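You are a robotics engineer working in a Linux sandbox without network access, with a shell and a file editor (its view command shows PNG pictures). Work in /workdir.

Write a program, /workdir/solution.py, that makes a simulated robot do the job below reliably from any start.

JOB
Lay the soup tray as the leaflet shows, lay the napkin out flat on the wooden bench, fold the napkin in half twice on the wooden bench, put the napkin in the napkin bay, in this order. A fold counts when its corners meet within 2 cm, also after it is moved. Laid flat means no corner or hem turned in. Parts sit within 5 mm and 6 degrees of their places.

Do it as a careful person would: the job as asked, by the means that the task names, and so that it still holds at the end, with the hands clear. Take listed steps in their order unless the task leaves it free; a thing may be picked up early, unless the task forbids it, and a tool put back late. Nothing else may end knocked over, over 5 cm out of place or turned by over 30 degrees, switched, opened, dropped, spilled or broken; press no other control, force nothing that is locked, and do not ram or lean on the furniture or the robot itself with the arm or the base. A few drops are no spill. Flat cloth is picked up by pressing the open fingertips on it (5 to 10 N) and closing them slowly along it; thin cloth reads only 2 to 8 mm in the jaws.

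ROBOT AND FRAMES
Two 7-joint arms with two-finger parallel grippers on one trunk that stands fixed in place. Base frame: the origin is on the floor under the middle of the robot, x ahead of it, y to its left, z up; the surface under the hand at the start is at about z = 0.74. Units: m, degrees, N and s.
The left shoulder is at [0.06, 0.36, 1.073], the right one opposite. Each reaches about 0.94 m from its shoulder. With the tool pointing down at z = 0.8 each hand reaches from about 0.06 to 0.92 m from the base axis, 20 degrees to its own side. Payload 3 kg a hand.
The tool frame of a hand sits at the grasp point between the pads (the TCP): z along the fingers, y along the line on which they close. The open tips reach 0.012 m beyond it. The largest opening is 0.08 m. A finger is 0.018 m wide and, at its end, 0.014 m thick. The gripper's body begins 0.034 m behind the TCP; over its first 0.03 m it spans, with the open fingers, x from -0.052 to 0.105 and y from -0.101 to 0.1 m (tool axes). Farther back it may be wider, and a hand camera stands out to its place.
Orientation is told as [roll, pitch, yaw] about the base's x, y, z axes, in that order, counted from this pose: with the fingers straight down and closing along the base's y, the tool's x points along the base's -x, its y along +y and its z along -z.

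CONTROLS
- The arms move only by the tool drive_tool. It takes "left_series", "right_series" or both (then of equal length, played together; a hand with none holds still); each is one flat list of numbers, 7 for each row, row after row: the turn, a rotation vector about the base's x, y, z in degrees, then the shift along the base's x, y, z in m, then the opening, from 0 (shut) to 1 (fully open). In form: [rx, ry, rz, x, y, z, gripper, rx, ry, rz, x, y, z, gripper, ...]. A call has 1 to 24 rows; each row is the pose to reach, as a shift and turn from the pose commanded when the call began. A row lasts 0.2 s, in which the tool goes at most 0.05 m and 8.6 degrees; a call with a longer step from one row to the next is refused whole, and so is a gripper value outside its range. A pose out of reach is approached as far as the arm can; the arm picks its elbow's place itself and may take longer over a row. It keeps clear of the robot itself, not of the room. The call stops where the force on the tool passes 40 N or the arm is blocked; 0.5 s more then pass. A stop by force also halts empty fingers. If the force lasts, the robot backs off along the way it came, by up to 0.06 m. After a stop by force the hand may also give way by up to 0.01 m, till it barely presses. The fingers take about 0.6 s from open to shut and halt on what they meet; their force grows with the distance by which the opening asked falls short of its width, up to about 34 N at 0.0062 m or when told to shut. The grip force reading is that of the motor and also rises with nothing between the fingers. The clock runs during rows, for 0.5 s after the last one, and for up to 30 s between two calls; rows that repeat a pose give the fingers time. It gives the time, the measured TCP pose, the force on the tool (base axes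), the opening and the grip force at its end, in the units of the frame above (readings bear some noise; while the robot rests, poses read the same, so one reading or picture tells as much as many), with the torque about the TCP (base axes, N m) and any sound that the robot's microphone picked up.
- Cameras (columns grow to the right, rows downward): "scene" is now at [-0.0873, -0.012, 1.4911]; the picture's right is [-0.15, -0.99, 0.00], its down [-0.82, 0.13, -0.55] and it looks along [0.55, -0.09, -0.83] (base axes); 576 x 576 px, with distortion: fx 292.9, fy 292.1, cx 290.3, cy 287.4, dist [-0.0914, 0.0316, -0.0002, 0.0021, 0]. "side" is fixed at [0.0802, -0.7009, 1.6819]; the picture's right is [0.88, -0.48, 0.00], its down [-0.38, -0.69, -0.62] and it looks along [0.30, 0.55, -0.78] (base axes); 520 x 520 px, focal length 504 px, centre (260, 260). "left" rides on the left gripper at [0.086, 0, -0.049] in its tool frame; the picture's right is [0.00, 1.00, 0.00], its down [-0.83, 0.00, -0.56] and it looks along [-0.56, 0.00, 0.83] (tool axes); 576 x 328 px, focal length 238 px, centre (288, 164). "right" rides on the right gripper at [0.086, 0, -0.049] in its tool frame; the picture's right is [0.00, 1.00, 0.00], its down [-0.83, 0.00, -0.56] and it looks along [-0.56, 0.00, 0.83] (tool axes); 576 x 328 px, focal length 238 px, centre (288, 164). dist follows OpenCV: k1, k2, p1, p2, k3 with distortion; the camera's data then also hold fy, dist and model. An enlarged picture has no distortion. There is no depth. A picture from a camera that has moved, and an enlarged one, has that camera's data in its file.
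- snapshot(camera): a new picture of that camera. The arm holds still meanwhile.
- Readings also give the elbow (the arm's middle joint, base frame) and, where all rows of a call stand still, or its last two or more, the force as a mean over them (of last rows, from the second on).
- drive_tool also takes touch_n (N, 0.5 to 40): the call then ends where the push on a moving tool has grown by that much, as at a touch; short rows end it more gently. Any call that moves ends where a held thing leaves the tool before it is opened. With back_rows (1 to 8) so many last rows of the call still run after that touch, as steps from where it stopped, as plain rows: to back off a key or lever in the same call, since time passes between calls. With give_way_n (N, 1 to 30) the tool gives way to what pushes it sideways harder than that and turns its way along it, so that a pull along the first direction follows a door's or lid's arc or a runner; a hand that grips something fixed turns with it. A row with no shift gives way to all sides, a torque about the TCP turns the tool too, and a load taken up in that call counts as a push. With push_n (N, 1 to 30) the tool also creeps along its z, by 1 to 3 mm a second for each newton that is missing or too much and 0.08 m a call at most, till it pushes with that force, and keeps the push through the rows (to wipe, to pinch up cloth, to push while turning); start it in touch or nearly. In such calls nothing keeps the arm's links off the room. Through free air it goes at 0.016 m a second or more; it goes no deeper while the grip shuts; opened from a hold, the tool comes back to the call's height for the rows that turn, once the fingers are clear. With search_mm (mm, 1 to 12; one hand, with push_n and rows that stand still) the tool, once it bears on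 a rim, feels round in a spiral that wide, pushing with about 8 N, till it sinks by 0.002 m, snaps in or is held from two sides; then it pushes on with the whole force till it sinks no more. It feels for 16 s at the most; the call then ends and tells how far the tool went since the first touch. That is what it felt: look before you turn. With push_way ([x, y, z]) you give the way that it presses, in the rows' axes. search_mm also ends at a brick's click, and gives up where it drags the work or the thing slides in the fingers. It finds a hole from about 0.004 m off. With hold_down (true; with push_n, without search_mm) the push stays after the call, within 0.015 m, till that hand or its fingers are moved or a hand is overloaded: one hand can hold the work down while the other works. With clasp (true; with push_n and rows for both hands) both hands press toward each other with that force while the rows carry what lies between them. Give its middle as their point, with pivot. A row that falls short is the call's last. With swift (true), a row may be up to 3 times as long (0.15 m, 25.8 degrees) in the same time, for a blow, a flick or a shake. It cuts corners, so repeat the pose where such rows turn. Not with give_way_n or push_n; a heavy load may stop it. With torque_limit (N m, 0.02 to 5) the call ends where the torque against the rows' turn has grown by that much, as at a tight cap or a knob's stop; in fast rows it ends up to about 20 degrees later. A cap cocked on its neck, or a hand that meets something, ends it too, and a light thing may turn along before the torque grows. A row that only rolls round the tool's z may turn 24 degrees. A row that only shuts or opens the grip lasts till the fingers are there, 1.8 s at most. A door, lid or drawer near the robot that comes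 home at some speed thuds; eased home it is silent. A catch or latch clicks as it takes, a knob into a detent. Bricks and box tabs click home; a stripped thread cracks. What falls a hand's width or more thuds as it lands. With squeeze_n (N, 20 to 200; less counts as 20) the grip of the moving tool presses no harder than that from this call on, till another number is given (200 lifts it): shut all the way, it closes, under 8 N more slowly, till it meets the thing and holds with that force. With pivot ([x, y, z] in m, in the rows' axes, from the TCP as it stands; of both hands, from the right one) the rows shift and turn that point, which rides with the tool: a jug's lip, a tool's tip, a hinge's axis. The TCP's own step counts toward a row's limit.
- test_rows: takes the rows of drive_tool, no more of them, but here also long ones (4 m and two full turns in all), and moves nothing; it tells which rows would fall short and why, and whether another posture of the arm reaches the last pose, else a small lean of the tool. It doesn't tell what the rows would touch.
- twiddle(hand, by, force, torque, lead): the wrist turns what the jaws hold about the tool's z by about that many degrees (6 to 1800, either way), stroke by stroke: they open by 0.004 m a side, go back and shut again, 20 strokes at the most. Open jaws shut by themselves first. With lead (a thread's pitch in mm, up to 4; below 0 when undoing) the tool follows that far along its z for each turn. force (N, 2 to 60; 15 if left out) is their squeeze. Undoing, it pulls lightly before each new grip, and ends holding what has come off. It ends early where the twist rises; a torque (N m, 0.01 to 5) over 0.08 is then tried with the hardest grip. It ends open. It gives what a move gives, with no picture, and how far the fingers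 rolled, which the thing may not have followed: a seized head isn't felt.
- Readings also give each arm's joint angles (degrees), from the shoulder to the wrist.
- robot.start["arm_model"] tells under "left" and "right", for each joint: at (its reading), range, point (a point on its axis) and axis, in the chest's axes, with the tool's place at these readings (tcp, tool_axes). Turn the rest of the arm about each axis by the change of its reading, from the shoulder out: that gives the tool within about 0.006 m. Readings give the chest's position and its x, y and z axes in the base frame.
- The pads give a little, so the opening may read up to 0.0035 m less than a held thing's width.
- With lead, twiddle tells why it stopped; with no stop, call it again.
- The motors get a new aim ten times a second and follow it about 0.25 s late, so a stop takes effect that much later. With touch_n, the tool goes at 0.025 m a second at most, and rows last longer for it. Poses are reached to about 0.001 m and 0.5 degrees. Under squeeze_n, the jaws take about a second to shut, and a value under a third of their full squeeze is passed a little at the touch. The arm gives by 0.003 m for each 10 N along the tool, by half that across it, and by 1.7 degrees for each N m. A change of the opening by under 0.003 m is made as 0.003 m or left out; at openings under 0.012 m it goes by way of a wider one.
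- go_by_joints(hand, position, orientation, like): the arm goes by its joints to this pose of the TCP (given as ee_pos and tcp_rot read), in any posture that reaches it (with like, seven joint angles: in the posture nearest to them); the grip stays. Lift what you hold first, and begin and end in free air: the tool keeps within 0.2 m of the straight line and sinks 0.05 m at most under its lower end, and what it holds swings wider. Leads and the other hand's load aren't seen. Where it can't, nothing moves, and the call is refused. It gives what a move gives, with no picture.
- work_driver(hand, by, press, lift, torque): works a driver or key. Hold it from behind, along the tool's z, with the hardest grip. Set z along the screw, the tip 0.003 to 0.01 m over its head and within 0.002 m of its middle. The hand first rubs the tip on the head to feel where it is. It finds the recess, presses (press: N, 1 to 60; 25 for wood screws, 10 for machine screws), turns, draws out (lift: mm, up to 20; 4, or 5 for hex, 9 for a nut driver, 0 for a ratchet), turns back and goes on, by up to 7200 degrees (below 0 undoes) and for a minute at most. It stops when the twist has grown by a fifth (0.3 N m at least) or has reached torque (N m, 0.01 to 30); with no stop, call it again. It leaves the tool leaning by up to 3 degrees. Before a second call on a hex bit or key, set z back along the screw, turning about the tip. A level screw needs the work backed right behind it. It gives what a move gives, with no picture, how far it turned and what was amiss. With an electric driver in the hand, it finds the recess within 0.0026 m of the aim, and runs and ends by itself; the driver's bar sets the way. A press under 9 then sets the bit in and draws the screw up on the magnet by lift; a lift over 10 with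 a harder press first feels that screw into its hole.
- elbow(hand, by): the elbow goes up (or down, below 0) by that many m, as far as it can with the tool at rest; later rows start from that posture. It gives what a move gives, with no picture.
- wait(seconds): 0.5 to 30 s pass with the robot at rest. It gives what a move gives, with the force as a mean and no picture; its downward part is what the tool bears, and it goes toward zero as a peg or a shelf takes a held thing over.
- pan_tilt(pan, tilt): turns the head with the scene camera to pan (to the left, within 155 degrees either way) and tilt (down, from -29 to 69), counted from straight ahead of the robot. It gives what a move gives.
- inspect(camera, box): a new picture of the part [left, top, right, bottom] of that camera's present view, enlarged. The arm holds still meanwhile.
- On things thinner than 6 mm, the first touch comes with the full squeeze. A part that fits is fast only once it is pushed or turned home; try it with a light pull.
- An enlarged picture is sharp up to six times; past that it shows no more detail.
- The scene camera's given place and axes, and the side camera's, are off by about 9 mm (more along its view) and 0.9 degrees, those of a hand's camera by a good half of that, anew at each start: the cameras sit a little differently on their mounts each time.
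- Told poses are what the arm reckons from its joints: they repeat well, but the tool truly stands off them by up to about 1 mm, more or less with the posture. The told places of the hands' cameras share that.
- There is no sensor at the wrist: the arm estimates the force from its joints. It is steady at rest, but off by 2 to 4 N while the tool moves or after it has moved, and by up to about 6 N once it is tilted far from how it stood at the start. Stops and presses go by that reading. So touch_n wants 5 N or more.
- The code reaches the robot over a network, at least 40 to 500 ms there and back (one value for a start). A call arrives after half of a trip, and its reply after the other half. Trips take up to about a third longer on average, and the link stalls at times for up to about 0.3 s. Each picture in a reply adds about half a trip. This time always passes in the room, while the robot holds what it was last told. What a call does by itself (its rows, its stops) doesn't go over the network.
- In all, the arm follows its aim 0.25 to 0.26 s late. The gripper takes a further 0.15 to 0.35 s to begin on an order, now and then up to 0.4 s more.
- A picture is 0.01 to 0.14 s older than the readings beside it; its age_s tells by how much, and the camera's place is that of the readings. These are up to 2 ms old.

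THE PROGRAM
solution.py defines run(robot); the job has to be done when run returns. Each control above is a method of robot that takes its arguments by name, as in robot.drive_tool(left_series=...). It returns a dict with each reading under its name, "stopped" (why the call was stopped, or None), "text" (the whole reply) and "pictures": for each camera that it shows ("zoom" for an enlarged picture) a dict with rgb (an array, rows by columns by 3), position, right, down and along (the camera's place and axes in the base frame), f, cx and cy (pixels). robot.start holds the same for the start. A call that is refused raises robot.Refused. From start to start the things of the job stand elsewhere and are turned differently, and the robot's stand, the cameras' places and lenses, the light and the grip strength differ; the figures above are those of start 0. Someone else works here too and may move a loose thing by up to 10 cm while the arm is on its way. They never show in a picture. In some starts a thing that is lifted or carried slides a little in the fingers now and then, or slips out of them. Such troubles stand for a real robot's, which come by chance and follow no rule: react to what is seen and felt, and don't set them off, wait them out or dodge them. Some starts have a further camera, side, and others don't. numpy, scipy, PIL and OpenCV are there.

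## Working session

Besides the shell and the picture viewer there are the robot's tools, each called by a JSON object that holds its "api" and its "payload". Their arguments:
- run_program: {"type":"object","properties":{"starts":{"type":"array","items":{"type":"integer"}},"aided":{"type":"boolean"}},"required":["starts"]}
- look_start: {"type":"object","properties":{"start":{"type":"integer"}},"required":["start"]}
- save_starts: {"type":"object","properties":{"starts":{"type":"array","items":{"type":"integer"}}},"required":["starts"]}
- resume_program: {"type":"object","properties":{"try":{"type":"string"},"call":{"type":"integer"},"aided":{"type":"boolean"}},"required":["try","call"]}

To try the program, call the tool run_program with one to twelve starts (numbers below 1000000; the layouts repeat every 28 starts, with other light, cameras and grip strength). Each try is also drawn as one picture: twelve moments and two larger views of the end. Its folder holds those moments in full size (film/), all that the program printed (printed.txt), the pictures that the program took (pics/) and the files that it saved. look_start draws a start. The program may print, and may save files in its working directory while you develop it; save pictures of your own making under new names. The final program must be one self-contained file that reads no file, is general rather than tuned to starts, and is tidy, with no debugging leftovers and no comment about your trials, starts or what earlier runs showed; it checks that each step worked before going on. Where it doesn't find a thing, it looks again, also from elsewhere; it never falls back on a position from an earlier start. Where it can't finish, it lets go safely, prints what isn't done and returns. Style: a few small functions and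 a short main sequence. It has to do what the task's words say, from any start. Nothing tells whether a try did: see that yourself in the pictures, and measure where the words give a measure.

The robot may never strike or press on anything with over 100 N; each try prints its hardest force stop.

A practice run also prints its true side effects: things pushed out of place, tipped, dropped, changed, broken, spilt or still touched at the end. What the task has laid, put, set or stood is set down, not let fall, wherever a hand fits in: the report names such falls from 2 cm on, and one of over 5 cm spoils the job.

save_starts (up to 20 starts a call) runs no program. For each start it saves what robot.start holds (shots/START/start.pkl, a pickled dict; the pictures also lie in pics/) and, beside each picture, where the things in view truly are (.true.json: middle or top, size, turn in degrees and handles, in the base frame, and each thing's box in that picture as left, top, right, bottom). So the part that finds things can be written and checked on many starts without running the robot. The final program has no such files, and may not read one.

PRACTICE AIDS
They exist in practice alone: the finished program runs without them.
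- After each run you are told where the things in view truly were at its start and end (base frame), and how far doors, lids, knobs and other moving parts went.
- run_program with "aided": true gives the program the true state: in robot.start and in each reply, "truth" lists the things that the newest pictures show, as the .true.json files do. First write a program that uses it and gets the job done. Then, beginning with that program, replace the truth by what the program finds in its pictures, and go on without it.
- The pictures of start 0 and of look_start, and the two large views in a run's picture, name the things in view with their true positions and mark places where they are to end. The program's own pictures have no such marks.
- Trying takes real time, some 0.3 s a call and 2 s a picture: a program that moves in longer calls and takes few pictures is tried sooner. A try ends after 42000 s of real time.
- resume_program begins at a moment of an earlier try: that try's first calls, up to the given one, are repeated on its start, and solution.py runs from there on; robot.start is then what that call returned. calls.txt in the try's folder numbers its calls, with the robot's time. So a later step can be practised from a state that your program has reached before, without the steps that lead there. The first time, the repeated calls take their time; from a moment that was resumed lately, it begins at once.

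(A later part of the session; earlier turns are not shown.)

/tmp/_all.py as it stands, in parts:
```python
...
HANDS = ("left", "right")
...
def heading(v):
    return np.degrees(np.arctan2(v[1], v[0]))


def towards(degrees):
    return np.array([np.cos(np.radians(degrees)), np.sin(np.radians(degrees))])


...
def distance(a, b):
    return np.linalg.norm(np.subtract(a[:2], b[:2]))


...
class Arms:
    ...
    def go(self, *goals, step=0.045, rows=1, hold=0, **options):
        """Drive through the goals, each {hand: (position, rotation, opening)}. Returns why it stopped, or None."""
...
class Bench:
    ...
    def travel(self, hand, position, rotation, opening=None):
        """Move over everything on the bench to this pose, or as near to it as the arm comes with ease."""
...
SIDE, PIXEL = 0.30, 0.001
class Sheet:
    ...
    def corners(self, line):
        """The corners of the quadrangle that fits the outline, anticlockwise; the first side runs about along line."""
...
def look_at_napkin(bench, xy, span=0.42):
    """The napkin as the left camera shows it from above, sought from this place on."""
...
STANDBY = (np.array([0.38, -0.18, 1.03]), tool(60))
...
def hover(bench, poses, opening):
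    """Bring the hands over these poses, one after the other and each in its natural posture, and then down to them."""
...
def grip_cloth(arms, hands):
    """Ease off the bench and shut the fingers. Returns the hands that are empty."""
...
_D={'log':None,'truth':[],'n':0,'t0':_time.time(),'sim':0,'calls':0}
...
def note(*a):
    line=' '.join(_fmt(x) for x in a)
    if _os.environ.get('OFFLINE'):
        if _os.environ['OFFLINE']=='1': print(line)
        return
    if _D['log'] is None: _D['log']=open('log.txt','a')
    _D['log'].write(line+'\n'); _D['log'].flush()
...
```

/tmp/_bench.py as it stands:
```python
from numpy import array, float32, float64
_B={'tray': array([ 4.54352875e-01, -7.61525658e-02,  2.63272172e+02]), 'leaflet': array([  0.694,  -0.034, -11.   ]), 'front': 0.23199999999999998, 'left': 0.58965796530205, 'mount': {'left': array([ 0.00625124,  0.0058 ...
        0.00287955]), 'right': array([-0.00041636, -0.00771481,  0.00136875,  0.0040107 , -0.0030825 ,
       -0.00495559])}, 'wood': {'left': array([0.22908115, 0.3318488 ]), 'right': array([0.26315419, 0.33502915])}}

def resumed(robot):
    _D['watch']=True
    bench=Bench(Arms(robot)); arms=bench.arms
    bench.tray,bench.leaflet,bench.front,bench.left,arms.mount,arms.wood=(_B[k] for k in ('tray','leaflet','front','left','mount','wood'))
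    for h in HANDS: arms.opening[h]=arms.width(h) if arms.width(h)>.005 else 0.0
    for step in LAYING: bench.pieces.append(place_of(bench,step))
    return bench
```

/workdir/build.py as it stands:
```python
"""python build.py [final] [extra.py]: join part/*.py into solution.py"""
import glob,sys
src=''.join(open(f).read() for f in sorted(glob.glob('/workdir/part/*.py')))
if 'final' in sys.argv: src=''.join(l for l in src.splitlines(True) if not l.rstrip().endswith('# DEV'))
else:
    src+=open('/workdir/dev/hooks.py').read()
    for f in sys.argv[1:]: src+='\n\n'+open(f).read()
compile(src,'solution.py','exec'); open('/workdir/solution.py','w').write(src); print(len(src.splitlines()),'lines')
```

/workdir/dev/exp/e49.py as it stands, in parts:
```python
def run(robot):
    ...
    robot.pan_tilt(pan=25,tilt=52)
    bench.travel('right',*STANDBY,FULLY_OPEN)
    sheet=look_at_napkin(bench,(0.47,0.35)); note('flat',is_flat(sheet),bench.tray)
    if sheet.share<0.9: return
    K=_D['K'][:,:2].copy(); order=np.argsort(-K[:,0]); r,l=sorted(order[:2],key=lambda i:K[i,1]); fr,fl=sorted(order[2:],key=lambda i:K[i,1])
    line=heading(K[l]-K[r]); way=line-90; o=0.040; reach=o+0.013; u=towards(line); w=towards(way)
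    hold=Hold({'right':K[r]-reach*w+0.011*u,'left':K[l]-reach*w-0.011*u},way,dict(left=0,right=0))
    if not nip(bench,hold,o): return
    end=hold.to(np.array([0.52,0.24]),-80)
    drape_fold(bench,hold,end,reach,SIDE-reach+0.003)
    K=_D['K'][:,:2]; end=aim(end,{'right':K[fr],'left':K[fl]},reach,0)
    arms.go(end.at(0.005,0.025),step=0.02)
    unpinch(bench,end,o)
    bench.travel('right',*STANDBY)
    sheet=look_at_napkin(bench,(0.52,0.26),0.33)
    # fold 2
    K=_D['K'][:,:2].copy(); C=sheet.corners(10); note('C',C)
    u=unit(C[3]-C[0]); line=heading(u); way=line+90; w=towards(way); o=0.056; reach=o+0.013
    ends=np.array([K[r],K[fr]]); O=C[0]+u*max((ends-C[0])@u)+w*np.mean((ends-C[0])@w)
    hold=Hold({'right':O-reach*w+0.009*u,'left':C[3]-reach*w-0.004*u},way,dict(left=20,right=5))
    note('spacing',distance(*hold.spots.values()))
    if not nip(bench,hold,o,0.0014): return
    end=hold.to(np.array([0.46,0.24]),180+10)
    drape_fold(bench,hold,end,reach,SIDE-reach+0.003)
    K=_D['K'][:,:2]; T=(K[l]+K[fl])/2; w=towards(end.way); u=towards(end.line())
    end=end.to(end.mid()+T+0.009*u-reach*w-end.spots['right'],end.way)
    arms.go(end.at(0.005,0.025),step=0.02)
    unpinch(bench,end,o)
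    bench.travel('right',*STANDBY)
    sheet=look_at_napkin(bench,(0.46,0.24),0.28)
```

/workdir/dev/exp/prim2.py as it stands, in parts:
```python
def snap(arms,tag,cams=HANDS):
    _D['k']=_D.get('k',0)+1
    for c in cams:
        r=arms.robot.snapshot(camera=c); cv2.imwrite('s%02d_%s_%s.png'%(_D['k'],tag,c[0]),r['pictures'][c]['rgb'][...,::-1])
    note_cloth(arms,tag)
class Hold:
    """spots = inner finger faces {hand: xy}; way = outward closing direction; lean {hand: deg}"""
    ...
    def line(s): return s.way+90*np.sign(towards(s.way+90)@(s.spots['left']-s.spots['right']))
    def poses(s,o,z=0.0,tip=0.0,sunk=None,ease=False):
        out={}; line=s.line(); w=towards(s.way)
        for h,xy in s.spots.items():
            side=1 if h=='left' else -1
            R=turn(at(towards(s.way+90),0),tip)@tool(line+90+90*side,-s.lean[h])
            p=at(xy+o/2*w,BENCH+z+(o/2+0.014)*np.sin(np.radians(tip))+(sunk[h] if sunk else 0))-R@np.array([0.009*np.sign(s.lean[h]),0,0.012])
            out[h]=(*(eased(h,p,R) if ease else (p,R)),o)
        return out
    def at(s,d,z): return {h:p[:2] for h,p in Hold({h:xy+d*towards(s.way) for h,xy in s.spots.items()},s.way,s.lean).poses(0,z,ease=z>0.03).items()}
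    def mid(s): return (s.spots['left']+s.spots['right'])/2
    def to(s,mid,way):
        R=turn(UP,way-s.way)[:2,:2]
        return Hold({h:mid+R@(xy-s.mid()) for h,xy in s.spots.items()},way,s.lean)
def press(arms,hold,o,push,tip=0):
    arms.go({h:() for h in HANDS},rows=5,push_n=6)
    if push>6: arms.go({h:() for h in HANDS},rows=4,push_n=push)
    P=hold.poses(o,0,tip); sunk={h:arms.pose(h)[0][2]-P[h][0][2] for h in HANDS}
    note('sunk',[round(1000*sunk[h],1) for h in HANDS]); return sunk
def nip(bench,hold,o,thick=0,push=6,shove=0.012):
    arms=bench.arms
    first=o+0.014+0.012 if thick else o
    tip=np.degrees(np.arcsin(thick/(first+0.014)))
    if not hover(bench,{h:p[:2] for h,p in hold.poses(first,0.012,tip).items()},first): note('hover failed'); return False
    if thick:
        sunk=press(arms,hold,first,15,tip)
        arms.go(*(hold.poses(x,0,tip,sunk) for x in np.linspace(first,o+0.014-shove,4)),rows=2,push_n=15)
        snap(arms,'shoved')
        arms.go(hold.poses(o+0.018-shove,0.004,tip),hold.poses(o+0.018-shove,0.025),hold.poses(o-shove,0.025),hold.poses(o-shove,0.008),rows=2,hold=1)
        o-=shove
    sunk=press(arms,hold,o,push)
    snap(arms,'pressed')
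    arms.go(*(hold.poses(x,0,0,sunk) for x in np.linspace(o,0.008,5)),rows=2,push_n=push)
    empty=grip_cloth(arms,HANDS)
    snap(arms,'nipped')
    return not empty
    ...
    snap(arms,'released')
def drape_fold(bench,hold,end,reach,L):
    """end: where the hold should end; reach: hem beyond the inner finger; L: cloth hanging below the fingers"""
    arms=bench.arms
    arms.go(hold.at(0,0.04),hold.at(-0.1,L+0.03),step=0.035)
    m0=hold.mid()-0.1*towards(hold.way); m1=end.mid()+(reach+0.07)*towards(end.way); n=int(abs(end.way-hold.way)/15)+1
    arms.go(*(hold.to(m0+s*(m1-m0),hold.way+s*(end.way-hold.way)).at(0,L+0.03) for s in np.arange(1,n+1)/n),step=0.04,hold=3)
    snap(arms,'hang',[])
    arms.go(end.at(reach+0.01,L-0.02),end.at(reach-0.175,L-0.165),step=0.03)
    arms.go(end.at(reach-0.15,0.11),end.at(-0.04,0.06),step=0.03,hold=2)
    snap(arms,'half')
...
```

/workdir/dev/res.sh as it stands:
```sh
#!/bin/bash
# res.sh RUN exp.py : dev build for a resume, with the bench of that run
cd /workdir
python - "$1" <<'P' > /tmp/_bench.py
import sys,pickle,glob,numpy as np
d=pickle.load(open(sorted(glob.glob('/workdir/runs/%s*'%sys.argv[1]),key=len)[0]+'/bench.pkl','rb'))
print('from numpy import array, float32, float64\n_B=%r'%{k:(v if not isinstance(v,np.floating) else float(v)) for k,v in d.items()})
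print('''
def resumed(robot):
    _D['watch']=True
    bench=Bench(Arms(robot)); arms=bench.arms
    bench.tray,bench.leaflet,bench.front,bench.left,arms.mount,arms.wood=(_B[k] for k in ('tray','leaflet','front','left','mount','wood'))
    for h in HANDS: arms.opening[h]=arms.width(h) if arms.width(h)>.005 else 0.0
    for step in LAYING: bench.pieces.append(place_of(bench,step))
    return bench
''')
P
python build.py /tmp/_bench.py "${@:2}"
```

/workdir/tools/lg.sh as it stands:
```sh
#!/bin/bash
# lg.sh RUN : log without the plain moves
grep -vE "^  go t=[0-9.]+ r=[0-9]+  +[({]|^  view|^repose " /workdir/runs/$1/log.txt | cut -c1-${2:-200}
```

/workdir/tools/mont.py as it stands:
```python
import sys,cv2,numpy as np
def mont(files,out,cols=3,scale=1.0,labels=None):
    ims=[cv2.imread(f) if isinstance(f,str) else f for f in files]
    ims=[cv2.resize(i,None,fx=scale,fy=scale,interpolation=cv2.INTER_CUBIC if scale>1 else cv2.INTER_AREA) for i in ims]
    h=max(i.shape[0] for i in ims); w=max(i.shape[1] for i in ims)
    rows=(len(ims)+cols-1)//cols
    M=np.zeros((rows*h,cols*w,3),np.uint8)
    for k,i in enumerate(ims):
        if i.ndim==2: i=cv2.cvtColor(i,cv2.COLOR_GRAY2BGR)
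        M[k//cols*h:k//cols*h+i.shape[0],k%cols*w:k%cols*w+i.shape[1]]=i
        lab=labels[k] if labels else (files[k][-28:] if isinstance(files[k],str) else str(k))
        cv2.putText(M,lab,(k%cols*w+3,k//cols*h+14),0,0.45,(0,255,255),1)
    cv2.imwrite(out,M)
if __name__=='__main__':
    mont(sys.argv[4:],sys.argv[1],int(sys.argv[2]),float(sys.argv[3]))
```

View /workdir/view/a.png

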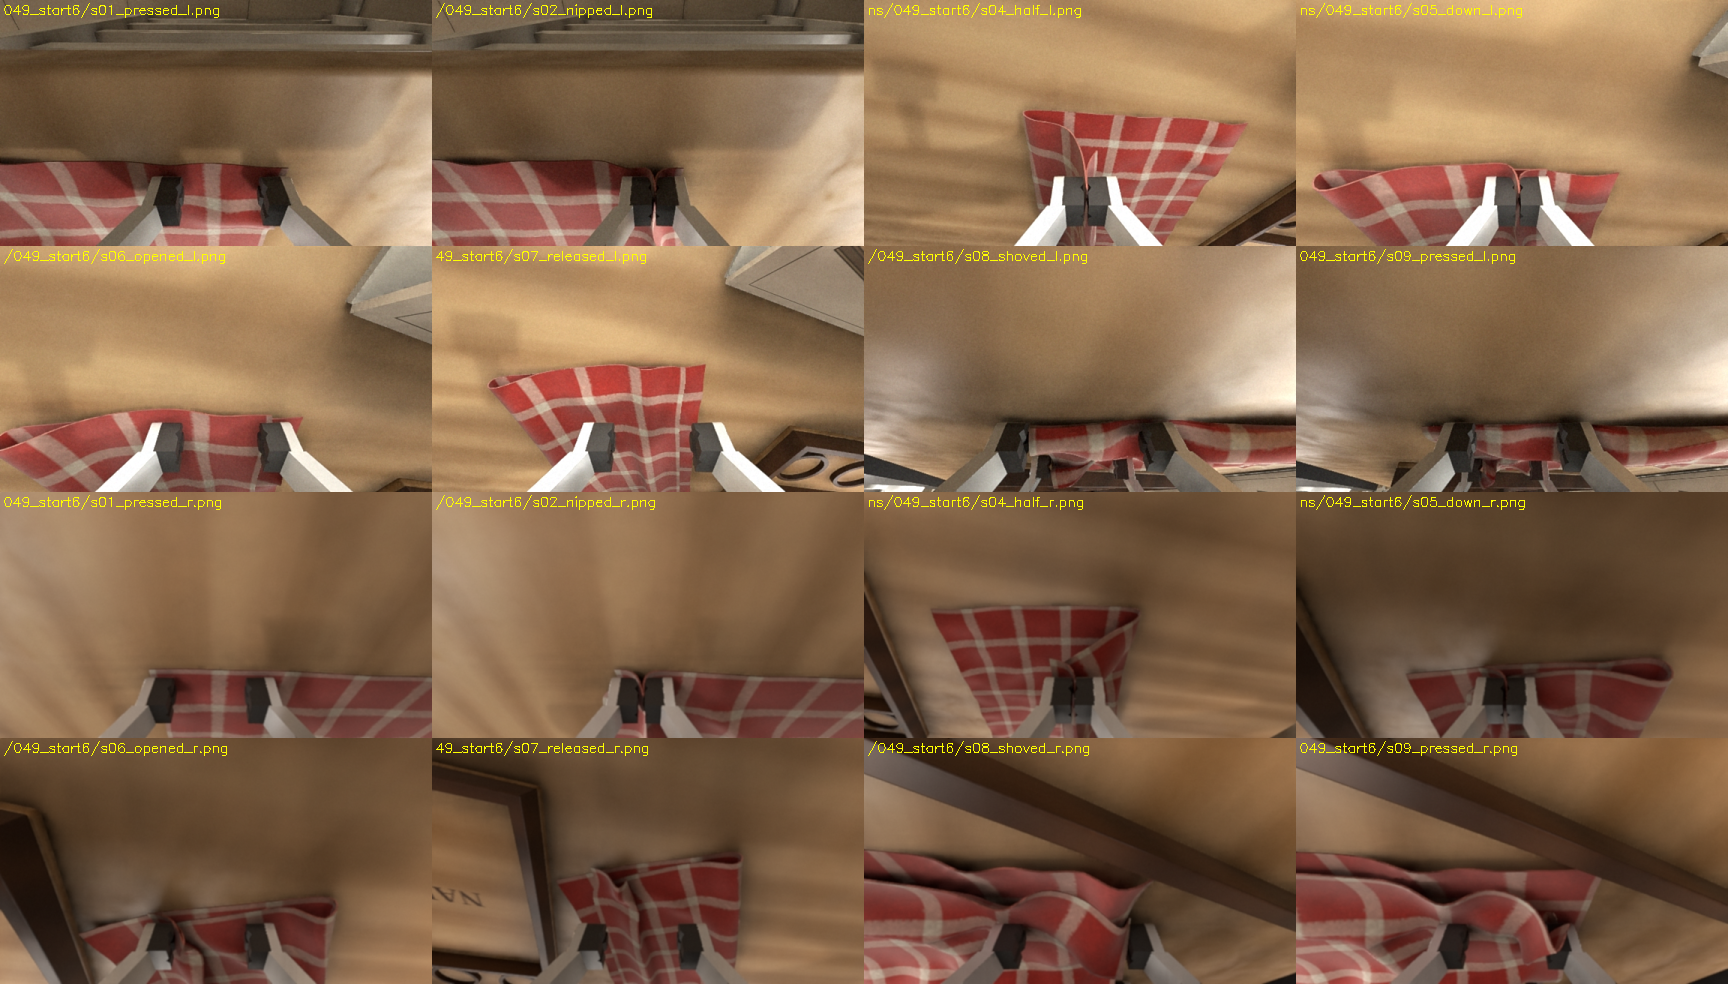

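```bash
cd /workdir
python - <<'E'
import re
s=open('/workdir/dev/exp/prim2.py').read()
a=s.index('def nip('); b=s.index('def drape_fold')
s=s[:a]+'''def nip(bench,hold,o,thick=0,push=6):
    arms=bench.arms
    first=o+0.014+0.009 if thick else o
    tip=lambda x:min(np.degrees(np.arcsin(thick/(x+0.014))),4)
    if not hover(bench,{h:p[:2] for h,p in hold.poses(first,0.012,tip(first)).items()},first): note('hover failed'); return False
    sunk=press(arms,hold,first,push,tip(first))
    snap(arms,'pressed')
    if thick:
        arms.go(*(hold.poses(x,0,tip(x),sunk) for x in np.linspace(first,0.016,7)),rows=2,push_n=push)
        snap(arms,'shoved')
        arms.go(hold.poses(0.016,0.014),rows=3)
    else:
        arms.go(*(hold.poses(x,0,0,sunk) for x in np.linspace(o,0.008,5)),rows=2,push_n=push)
    empty=grip_cloth(arms,HANDS)
    snap(arms,'nipped')
    return not empty
def unpinch(bench,hold,o,push=12):
    arms=bench.arms
    arms.go(hold.at(0.014,0.024),hold.at(0.012,0.016),hold.at(0.002,0.008),hold.at(0,0.006),step=0.02,hold=1)
    sunk=press(arms,hold,0,push)
    snap(arms,'down')
    arms.go(*(hold.poses(x,0,0,sunk) for x in np.linspace(0.012,o,5)),rows=2,push_n=push,hold=2)
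    snap(arms,'opened')
    arms.go(hold.poses(o,0.05),rows=3)
    snap(arms,'released')
'''+s[b:]
open('/workdir/dev/exp/prim2.py','w').write(s)
s=open('/workdir/dev/exp/e49.py').read()
s=s.replace("    arms.go(end.at(0.005,0.025),step=0.02)\n","").replace("reach,0)\n","reach-0.006,0)\n").replace("[0.52,0.24]","[0.52,0.26]")
s=s.replace("-0.004*u","-0.012*u").replace("nip(bench,hold,o,0.0014)","nip(bench,hold,o,0.0016,15)")
s=s.replace("    if not nip(bench,hold,o,0.0016","    if max(distance(K[r],K[fr]),distance(K[l],K[fl]))>0.022: return\n    if not nip(bench,hold,o,0.0016")
open('/workdir/dev/exp/e50.py','w').write(s)
E
dev/res.sh 047_start6 dev/exp/prim2.py dev/exp/e50.py
```

```text
1717 lines
```

{"api": "resume_program", "payload": {"try": "007_start6", "call": 51, "aided": true}}

```text
start 6: the program ran to its end; ended at 227 s after 89 calls; force stops 1, the hardest at 59 N; side effects: none; picture: runs/050_start6/film.png
truly, at the start (base frame, m): soup tray middle [0.454, -0.077, 0.751], turned -97.0 degrees; straw bowl stand middle [0.269, -0.413, 0.762], turned -96.0 degrees; clay soup bowl middle [0.304, -0.546, 0.781], turned -171.0 degrees; soup bowl lid middle [0.432, -0.456, 0.771], turned -88.0 degrees; sauce dish middle [0.563, -0.413, 0.767], turned -88.0 degrees; sauce dish middle [0.541, -0.547, 0.767], turned -50.0 degrees; sauce dish middle [0.429, -0.552, 0.767], turned -81.0 degrees; cork coaster middle [0.42, -0.352, 0.757], turned -88.0 degrees; red clay tumbler middle [0.504, -0.349, 0.786], turned -88.0 degrees; salt shaker middle [0.664, -0.412, 0.769], turned 148.0 degrees; napkin middle [0.834, 0.411, 0.758], its own corners [[0.805, 0.379, 0.741], [0.777, 0.456, 0.78], [0.783, 0.482, 0.741], [0.909, 0.354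, 0.741]], 26% lying open; wooden bench top [0.63, -0.1, 0.74], turned -90.0 degrees; napkin bay top [0.414, -0.01, 0.746], turned -97.0 degrees; tray leaflet middle [0.785, -0.052, 0.873], turned -101.0 degrees; table ware board middle [0.429, -0.438, 0.745], turned -88.0 degrees
truly, at the end (base frame, m): soup tray middle [0.454, -0.077, 0.751], turned -97.0 degrees; straw bowl stand middle [0.269, -0.413, 0.762], turned -96.0 degrees; clay soup bowl middle [0.304, -0.546, 0.781], turned -171.0 degrees; soup bowl lid middle [0.432, -0.456, 0.771], turned -88.0 degrees; sauce dish middle [0.563, -0.413, 0.767], turned -88.0 degrees; sauce dish middle [0.541, -0.547, 0.767], turned -50.0 degrees; sauce dish middle [0.429, -0.552, 0.767], turned -81.0 degrees; cork coaster middle [0.42, -0.352, 0.757], turned -88.0 degrees; red clay tumbler middle [0.504, -0.349, 0.786], turned -88.0 degrees; salt shaker middle [0.664, -0.412, 0.769], turned 148.0 degrees; napkin middle [0.408, 0.293, 0.746], its own corners [[0.377, 0.21, 0.753], [0.359, 0.216, 0.742], [0.356, 0.2, 0.742], [0.375, 0.204, 0.741]], 25% lying open; wooden bench top [0.63, -0.1, 0.74], turned -90.0 degrees; napkin bay top [0.414, -0.01, 0.746], turned -97.0 degrees; table ware board middle [0.429, -0.438, 0.745], turned -88.0 degrees; tray leaflet middle [0.785, -0.052, 0.873], turned -101.0 degrees
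```

```bash
cd /workdir; tools/lg.sh 050_start6 200; python tools/mont.py view/a.png 5 0.62 $(ls runs/050_start6/s*_l.png | tail -n +4) $(ls runs/050_start6/s*_r.png | tail -n +4)
```

```text
 sheet v1 share 0.977 whole 1 [0.443 0.3954] NAP open 0.95 top 0.750 d [307, 284, 296, 299, 428, 411] K [[594, 240, 741], [288, 265, 742], [298, 549, 745], [594, 539, 741]]
flat? 0.9774 [0.3011 0.2945 0.2911 0.2988] [0.0066 0.0046 0.0019 0.0071] 0.8547
flat True [0.4544 -0.0762 263.3]
sunk (2 1.4)
  pressed (0.04 0.0398) NAP open 0.95 top 0.750 d [307, 284, 298, 298, 427, 412] K [[594, 241, 740], [288, 265, 742], [298, 549, 745], [596, 539, 741]]
  nipped (0.0022 0.0022) NAP open 0.85 top 0.756 d [250, 290, 264, 300, 399, 384] K [[560, 240, 740], [310, 250, 742], [297, 540, 745], [561, 540, 740]]
  hang (0.0022 0.0022) NAP open 0.11 top 1.033 d [236, 286, 246, 300, 385, 372] K [[396, 100, 1012], [396, 130, 778], [679, 167, 759], [690, 157, 1005]]
  half (0.0022 0.0022) NAP open 0.54 top 0.813 d [107, 289, 133, 300, 319, 316] K [[368, 259, 791], [388, 166, 741], [676, 193, 741], [662, 318, 785]]
sunk (2.1 2.1)
  down (0.0022 0.0022) NAP open 0.46 top 0.763 d [25, 298, 37, 301, 302, 300] K [[379, 200, 741], [383, 175, 742], [681, 188, 741], [679, 225, 741]]
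  opened (0.0396 0.04) NAP open 0.47 top 0.763 d [3, 298, 12, 302, 300, 300] K [[382, 168, 741], [384, 170, 740], [682, 181, 740], [683, 193, 741]]
  released (0.0403 0.0405) NAP open 0.47 top 0.763 d [4, 296, 13, 302, 300, 298] K [[380, 168, 741], [384, 170, 741], [680, 181, 741], [681, 194, 742]]
 sheet v2 share 0.480 whole 1 [0.529 0.2516] NAP open 0.47 top 0.763 d [4, 296, 13, 302, 300, 298] K [[380, 168, 741], [384, 170, 741], [680, 181, 741], [681, 194, 742]]
C [0.3749 0.1677 0.6835 0.1806 0.6722 0.3384 0.3944 0.304]
spacing 0.1133
sunk (0 0.1)
  pressed (0.0801 0.0796) NAP open 0.47 top 0.762 d [4, 295, 13, 300, 298, 297] K [[382, 167, 742], [385, 170, 741], [680, 181, 741], [681, 194, 742]]
  go t=190.9 r=273 stopped in row 6 (left hand): the force on the tool passed its limit at 59 N (the readings are from after the stop); the commanded pose is now the measured one {'push_n': 15} (r [0.
  shoved (0.0565 0.0543) NAP open 0.46 top 0.765 d [9, 286, 12, 287, 286, 287] K [[390, 168, 747], [389, 174, 740], [675, 185, 741], [675, 197, 742]]
  nipped (0.0024 0.0029) NAP open 0.41 top 0.778 d [28, 251, 12, 236, 235, 252] K [[444, 174, 773], [426, 174, 752], [677, 185, 741], [677, 197, 742]]
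  hang (0.0024 0.0029) NAP open 0.08 top 1.028 d [60, 224, 18, 273, 278, 220] K [[337, 163, 1023], [312, 161, 969], [314, 203, 749], [324, 216, 756]]
  half (0.0024 0.0029) NAP open 0.29 top 0.825 d [63, 135, 15, 159, 171, 121] K [[513, 193, 819], [494, 194, 759], [360, 205, 743], [375, 206, 741]]
sunk (2.9 11.1)
  down (0.0024 0.0031) NAP open 0.23 top 0.772 d [40, 38, 15, 59, 72, 26] K [[434, 230, 770], [402, 227, 747], [374, 202, 743], [388, 206, 741]]
  opened (0.0552 0.055) NAP open 0.24 top 0.775 d [37, 20, 19, 28, 43, 23] K [[389, 218, 761], [358, 221, 741], [356, 201, 740], [375, 205, 740]]
  released (0.0563 0.0561) NAP open 0.25 top 0.768 d [22, 16, 19, 14, 26, 20] K [[377, 210, 753], [359, 216, 742], [356, 200, 742], [375, 204, 741]]
 sheet v3 share 0.245 whole 1 [0.4081 0.2984] NAP open 0.25 top 0.768 d [22, 16, 19, 14, 26, 20] K [[377, 210, 753], [359, 216, 742], [356, 200, 742], [375, 204, 741]]
```

View /workdir/view/a.png

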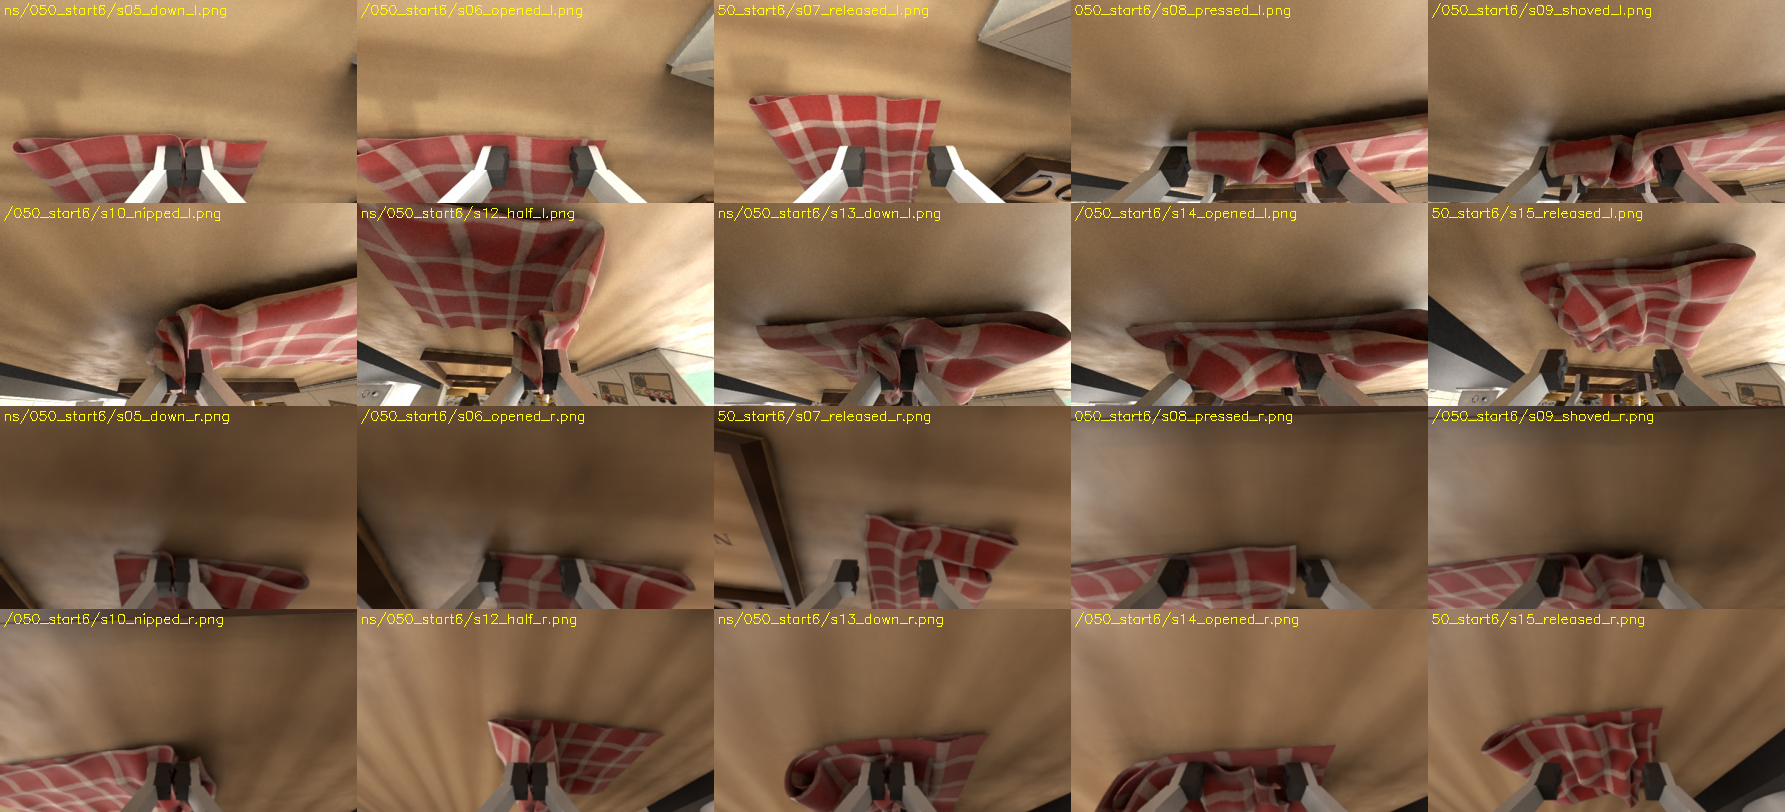

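```bash
cd /workdir
grep -n "" runs/050_start6/calls.txt | sed -n '78,100p' | cut -c1-110; grep -n -A3 "t=190.9" runs/050_start6/log.txt | cut -c1-420; grep -B3 "sheet v2" runs/050_start6/log.txt | cut -c1-150
```

```text
78:78 152.3 s snapshot
79:79 154.9 s drive_tool
80:80 156.5 s drive_tool
81:81 157.9 s drive_tool
82:82 157.9 s snapshot
83:83 158.1 s snapshot
84:84 158.2 s snapshot
85:85 161.2 s drive_tool
86:86 161.3 s snapshot
87:87 161.4 s snapshot
88:88 161.5 s snapshot
89:89 162.8 s drive_tool
90:90 162.8 s snapshot
91:91 162.9 s snapshot
92:92 163.1 s snapshot
93:93 166.1 s drive_tool
94:94 171.7 s drive_tool
95:95 172.9 s drive_tool
96:96 173.0 s snapshot
97:97 176.5 s drive_tool
98:98 177.5 s go_by_joints
99:99 181.4 s drive_tool
100:100 182.7 s go_by_joints
50:  go t=190.9 r=273 stopped in row 6 (left hand): the force on the tool passed its limit at 59 N (the readings are from after the stop); the commanded pose is now the measured one {'push_n': 15} (r [0.4163 0.1845 0.7542] [-1.2 -5 82.1] err 28.6 [-2.3 -1.6 0.8] 0.0543 0) (l [0.4268 0.2824 0.7555] [1.3 -20.3 -98.3] err 25.1 [-1.8 0.2 4.2] 0.0565 0)
51-  shoved (0.0565 0.0543) NAP open 0.46 top 0.765 d [9, 286, 12, 287, 286, 287] K [[390, 168, 747], [389, 174, 740], [675, 185, 741], [675, 197, 742]]
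52-  go t=193.7 r=290   (r [0.4447 0.1796 0.7655] [0 -5 82] err 1.8 [-1.4 -1 -1.2] 0.0163 0.1) (l [0.4514 0.279 0.7676] [-0.2 -20.2 -97.7] err 1.3 [-1.3 -0.4 -0.6] 0.0156 0.2)
53-  go t=195.4 r=301   (l [0.4517 0.279 0.7687] [-0.1 -20.1 -97.7] err 0.3 [-1.5 -0.4 -1.8] 0.0024 23) (r [0.4446 0.1795 0.766] [0 -5 82] err 0.5 [-1.1 0 -1] 0.0029 20.6)
  go t=171.7 r=218   (l [0.6046 0.2556 0.9603] [-11.1 28.4 -22.2] err 0.5 [0 -0.6 -1.1] 0.0801 0)
  go t=172.9 r=220   (l [0.5968 0.2605 0.9816] [0.3 34 0.2] err 0.6 [-1.3 0.3 -2.3] 0.0801 0.1)
  view 2 left [17.5 26.4 -10.5 93.7 8.3 94.4 4.9]
 sheet v2 share 0.480 whole 1 [0.529 0.2516] NAP open 0.47 top 0.763 d [4, 296, 13, 302, 300, 298] K [[380, 168, 741], [384, 170, 741], [680, 181, 741
```

```bash
cd /workdir && cat > dev/exp/e51.py <<'E'
def run(robot):
    bench=resumed(robot); arms=bench.arms
    sheet=look_at_napkin(bench,(0.52,0.26),0.33)
    K=_D['K'][:,:2].copy(); C=sheet.corners(10); note('C',C)
    order=np.argsort(-K[:,0]); far,near=order[:2],order[2:]
    way=heading(C[1]-C[0]); u=towards(way+90); w=towards(way); o=0.056; reach=o+0.013
    O=C[1]+u*max((K[far]-C[1])@u)+w*np.mean((K[far]-C[1])@w)
    S=O+u*((C[2]-O)@u-0.016)
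    hold=Hold({'right':O-reach*w+0.009*u,'left':S-reach*w},way,dict(left=20,right=5))
    note('spacing',distance(*hold.spots.values()))
    if not nip(bench,hold,o,0.0016,15): return
    end=hold.to(np.array([0.50,0.25]),5)
    drape_fold(bench,hold,end,reach,SIDE-reach+0.003)
    K=_D['K'][:,:2]; T=K[near].mean(0); w=towards(end.way); u=towards(end.line())
    end=end.to(end.mid()+T+0.014*u-(reach-0.004)*w-end.spots['right'],end.way)
    unpinch(bench,end,o)
    bench.travel('right',*STANDBY)
    sheet=look_at_napkin(bench,(0.49,0.25),0.28)
E
dev/res.sh 047_start6 dev/exp/prim2.py dev/exp/e51.py
```

```text
1704 lines
```

{"api": "resume_program", "payload": {"try": "050_start6", "call": 95, "aided": true}}

```text
start 6: the program ran to its end; ended at 180 s after 8 calls; force stops 0; side effects: none; picture: runs/051_start6/film.png
truly, at the start (base frame, m): soup tray middle [0.454, -0.077, 0.751], turned -97.0 degrees; straw bowl stand middle [0.269, -0.413, 0.762], turned -96.0 degrees; clay soup bowl middle [0.304, -0.546, 0.781], turned -171.0 degrees; soup bowl lid middle [0.432, -0.456, 0.771], turned -88.0 degrees; sauce dish middle [0.563, -0.413, 0.767], turned -88.0 degrees; sauce dish middle [0.541, -0.547, 0.767], turned -50.0 degrees; sauce dish middle [0.429, -0.552, 0.767], turned -81.0 degrees; cork coaster middle [0.42, -0.352, 0.757], turned -88.0 degrees; red clay tumbler middle [0.504, -0.349, 0.786], turned -88.0 degrees; salt shaker middle [0.664, -0.412, 0.769], turned 148.0 degrees; napkin middle [0.834, 0.411, 0.758], its own corners [[0.805, 0.379, 0.741], [0.777, 0.456, 0.78], [0.783, 0.482, 0.741], [0.909, 0.354, 0.741]], 26% lying open; wooden bench top [0.63, -0.1, 0.74], turned -90.0 degrees; napkin bay top [0.414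, -0.01, 0.746], turned -97.0 degrees; tray leaflet middle [0.785, -0.052, 0.873], turned -101.0 degrees; table ware board middle [0.429, -0.438, 0.745], turned -88.0 degrees
truly, at the end (base frame, m): soup tray middle [0.454, -0.077, 0.751], turned -97.0 degrees; straw bowl stand middle [0.269, -0.413, 0.762], turned -96.0 degrees; clay soup bowl middle [0.304, -0.546, 0.781], turned -171.0 degrees; soup bowl lid middle [0.432, -0.456, 0.771], turned -88.0 degrees; sauce dish middle [0.563, -0.413, 0.767], turned -88.0 degrees; sauce dish middle [0.541, -0.547, 0.767], turned -50.0 degrees; sauce dish middle [0.429, -0.552, 0.767], turned -81.0 degrees; cork coaster middle [0.42, -0.352, 0.757], turned -88.0 degrees; red clay tumbler middle [0.504, -0.349, 0.786], turned -88.0 degrees; salt shaker middle [0.664, -0.412, 0.769], turned 148.0 degrees; napkin middle [0.528, 0.245, 0.744], its own corners [[0.38, 0.168, 0.741], [0.384, 0.17, 0.741], [0.68, 0.181, 0.741], [0.681, 0.194, 0.742]], 47% lying open; wooden bench top [0.63, -0.1, 0.74], turned -90.0 degrees; napkin bay top [0.414, -0.01, 0.746], turned -97.0 degrees; tray leaflet middle [0.785, -0.052, 0.873], turned -101.0 degrees
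```

```bash
cd /workdir; tools/lg.sh 051_start6 200; python tools/mont.py view/a.png 4 0.75 $(ls runs/051_start6/s*_l.png) $(ls runs/051_start6/s*_r.png)
```

```text
 sheet v1 share 0.480 whole 1 [0.529 0.2516] NAP open 0.47 top 0.763 d [4, 296, 13, 302, 300, 298] K [[380, 168, 741], [384, 170, 741], [680, 181, 741], [681, 194, 742]]
C [0.3752 0.1678 0.6836 0.1806 0.6724 0.3384 0.3947 0.304]
spacing 0.1196
hover failedls: cannot access 'runs/051_start6/s*_l.png': No such file or directory
ls: cannot access 'runs/051_start6/s*_r.png': No such file or directory
Traceback (most recent call last):
  File "/workdir/tools/mont.py", line 15, in <module>
    mont(sys.argv[4:],sys.argv[1],int(sys.argv[2]),float(sys.argv[3]))
    ~~~~^^^^^^^^^^^^^^^^^^^^^^^^^^^^^^^^^^^^^^^^^^^^^^^^^^^^^^^^^^^^^^
  File "/workdir/tools/mont.py", line 5, in mont
    h=max(i.shape[0] for i in ims); w=max(i.shape[1] for i in ims)
ValueError: max() iterable argument is empty
```

View /workdir/view/a.png

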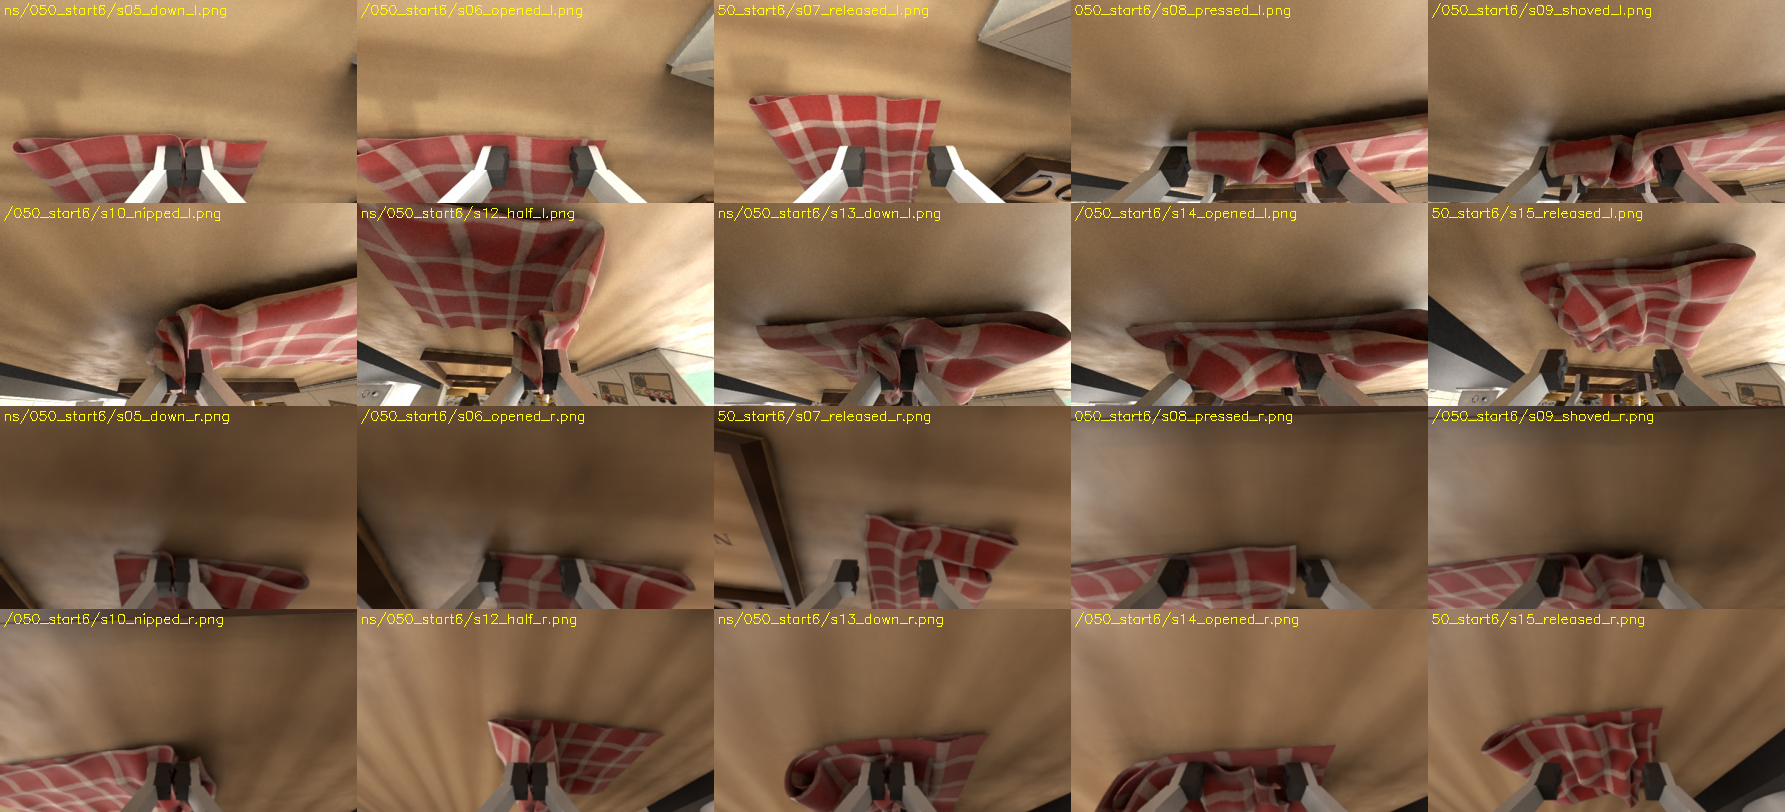

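```bash
cd /workdir && tail -n +5 runs/051_start6/log.txt | cut -c1-330; cat runs/051_start6/calls.txt | tail -9
```

```text
spacing 0.1196
  go t=177.1 r=224   (r [0.6243 0.1226 0.9252] [-0.3 -6.5 89] err 47.6 [-3.6 -7.6 0] 0.0794 0)
  go t=177.9 r=226   (r [0.6245 0.1225 0.9256] [-0.4 -6.7 88.9] err 34.4 [-3.5 -8.8 0.1] 0.0794 0.1)
repose refused right [0.6523 0.1597 0.98]
  go t=178.8 r=227   (r [0.6245 0.1225 0.9256] [-0.4 -6.7 88.9] err 47.7 [-3.7 -8.7 -0.1] 0.0794 0.1)
  go t=179.6 r=229   (r [0.6245 0.1225 0.9256] [-0.4 -6.7 88.9] err 34.4 [-3.7 -8.7 -0.1] 0.0794 0.1)
repose refused right [0.6523 0.1597 0.98]
hover failed
93 166.1 s drive_tool
94 171.7 s drive_tool
95 172.9 s drive_tool
96 173.8 s drive_tool
97 173.8 s snapshot
98 177.1 s drive_tool
99 177.9 s drive_tool
100 178.8 s drive_tool
101 179.6 s drive_tool
```

```bash
cd /workdir && sed -i "s/for h,xy in s.spots.items():$/for h,xy in sorted(s.spots.items()):/" dev/exp/prim2.py && grep -n "sorted(s.spots" dev/exp/prim2.py && dev/res.sh 047_start6 dev/exp/prim2.py dev/exp/e51.py
```

```text
12:        for h,xy in sorted(s.spots.items()):
1704 lines
```

{"api": "resume_program", "payload": {"try": "050_start6", "call": 95, "aided": true}}

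```text
start 6: the program ran to its end; ended at 185 s after 7 calls; force stops 0; side effects: napkin is still touched; picture: runs/052_start6/film.png
truly, at the start (base frame, m): soup tray middle [0.454, -0.077, 0.751], turned -97.0 degrees; straw bowl stand middle [0.269, -0.413, 0.762], turned -96.0 degrees; clay soup bowl middle [0.304, -0.546, 0.781], turned -171.0 degrees; soup bowl lid middle [0.432, -0.456, 0.771], turned -88.0 degrees; sauce dish middle [0.563, -0.413, 0.767], turned -88.0 degrees; sauce dish middle [0.541, -0.547, 0.767], turned -50.0 degrees; sauce dish middle [0.429, -0.552, 0.767], turned -81.0 degrees; cork coaster middle [0.42, -0.352, 0.757], turned -88.0 degrees; red clay tumbler middle [0.504, -0.349, 0.786], turned -88.0 degrees; salt shaker middle [0.664, -0.412, 0.769], turned 148.0 degrees; napkin middle [0.834, 0.411, 0.758], its own corners [[0.805, 0.379, 0.741], [0.777, 0.456, 0.78], [0.783, 0.482, 0.741], [0.909, 0.354, 0.741]], 26% lying open; wooden bench top [0.63, -0.1, 0.74], turned -90.0 degrees; napkin bay top [0.414, -0.01, 0.746], turned -97.0 degrees; tray leaflet middle [0.785, -0.052, 0.873], turned -101.0 degrees; table ware board middle [0.429, -0.438, 0.745], turned -88.0 degrees
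truly, at the end (base frame, m): soup tray middle [0.454, -0.077, 0.751], turned -97.0 degrees; straw bowl stand middle [0.269, -0.413, 0.762], turned -96.0 degrees; clay soup bowl middle [0.304, -0.546, 0.781], turned -171.0 degrees; soup bowl lid middle [0.432, -0.456, 0.771], turned -88.0 degrees; sauce dish middle [0.563, -0.413, 0.767], turned -88.0 degrees; sauce dish middle [0.541, -0.547, 0.767], turned -50.0 degrees; sauce dish middle [0.429, -0.552, 0.767], turned -81.0 degrees; cork coaster middle [0.42, -0.352, 0.757], turned -88.0 degrees; red clay tumbler middle [0.504, -0.349, 0.786], turned -88.0 degrees; salt shaker middle [0.664, -0.412, 0.769], turned 148.0 degrees; napkin middle [0.528, 0.245, 0.744], its own corners [[0.38, 0.168, 0.741], [0.384, 0.17, 0.741], [0.68, 0.181, 0.741], [0.681, 0.194, 0.742]], 47% lying open; wooden bench top [0.63, -0.1, 0.74], turned -90.0 degrees; napkin bay top [0.414, -0.01, 0.746], turned -97.0 degrees; tray leaflet middle [0.785, -0.052, 0.873], turned -101.0 degrees
```

```bash
cd /workdir; tools/lg.sh 052_start6 200; python tools/mont.py view/a.png 4 0.75 $(ls runs/052_start6/s*_l.png) $(ls runs/052_start6/s*_r.png)
```

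```text
 sheet v1 share 0.479 whole 1 [0.5288 0.2516] NAP open 0.47 top 0.763 d [4, 296, 13, 302, 300, 298] K [[380, 168, 741], [384, 170, 741], [680, 181, 741], [681, 194, 742]]
C [0.3747 0.1681 0.6837 0.1806 0.6722 0.3385 0.395 0.3041]
spacing 0.1197
hover failedls: cannot access 'runs/052_start6/s*_l.png': No such file or directory
ls: cannot access 'runs/052_start6/s*_r.png': No such file or directory
Traceback (most recent call last):
  File "/workdir/tools/mont.py", line 15, in <module>
    mont(sys.argv[4:],sys.argv[1],int(sys.argv[2]),float(sys.argv[3]))
    ~~~~^^^^^^^^^^^^^^^^^^^^^^^^^^^^^^^^^^^^^^^^^^^^^^^^^^^^^^^^^^^^^^
  File "/workdir/tools/mont.py", line 5, in mont
    h=max(i.shape[0] for i in ims); w=max(i.shape[1] for i in ims)
ValueError: max() iterable argument is empty
```

```bash
cd /workdir && tail -n +5 runs/052_start6/log.txt | cut -c1-330
```

```text
spacing 0.1197
  go t=177.6 r=8   (l [0.6443 0.3674 0.9171] [-1.2 -20.2 -87.7] err 1 [-1.3 -0.9 -1.4] 0.0801 0.2)
repose left [0.644 0.367 0.918] (-23.3 20 19 117.5 18.6 47.2 -106)
  go t=182.0 r=15   (r [0.6521 0.1599 0.9161] [-0.6 -6.1 92.3] err 1.2 [-2.2 -2 0.5] 0.0794 0.1)
repose right [0.6523 0.1597 0.9149] (36.6 53 6.4 61.7 -0.8 61.2 -51.6)
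  go t=185.1 r=22   (l [0.646 0.3169 0.7665] [-0.9 -19.9 -87.3] err 0.8 [-1.7 -0.7 0.5] 0.0801 0) (r [0.6504 0.2094 0.7747] [-1.4 -7.4 92.4] err 9 [-2.4 -3.8 -0.1] 0.0794 0)
hover failed
```

```bash
cd /workdir && sed -i "s/dict(left=20,right=5)/dict(left=15,right=11)/; s/O-reach\*w+0.009\*u/O-reach*w+0.004*u/" dev/exp/e51.py && dev/res.sh 047_start6 dev/exp/prim2.py dev/exp/e51.py
```

```text
1704 lines
```

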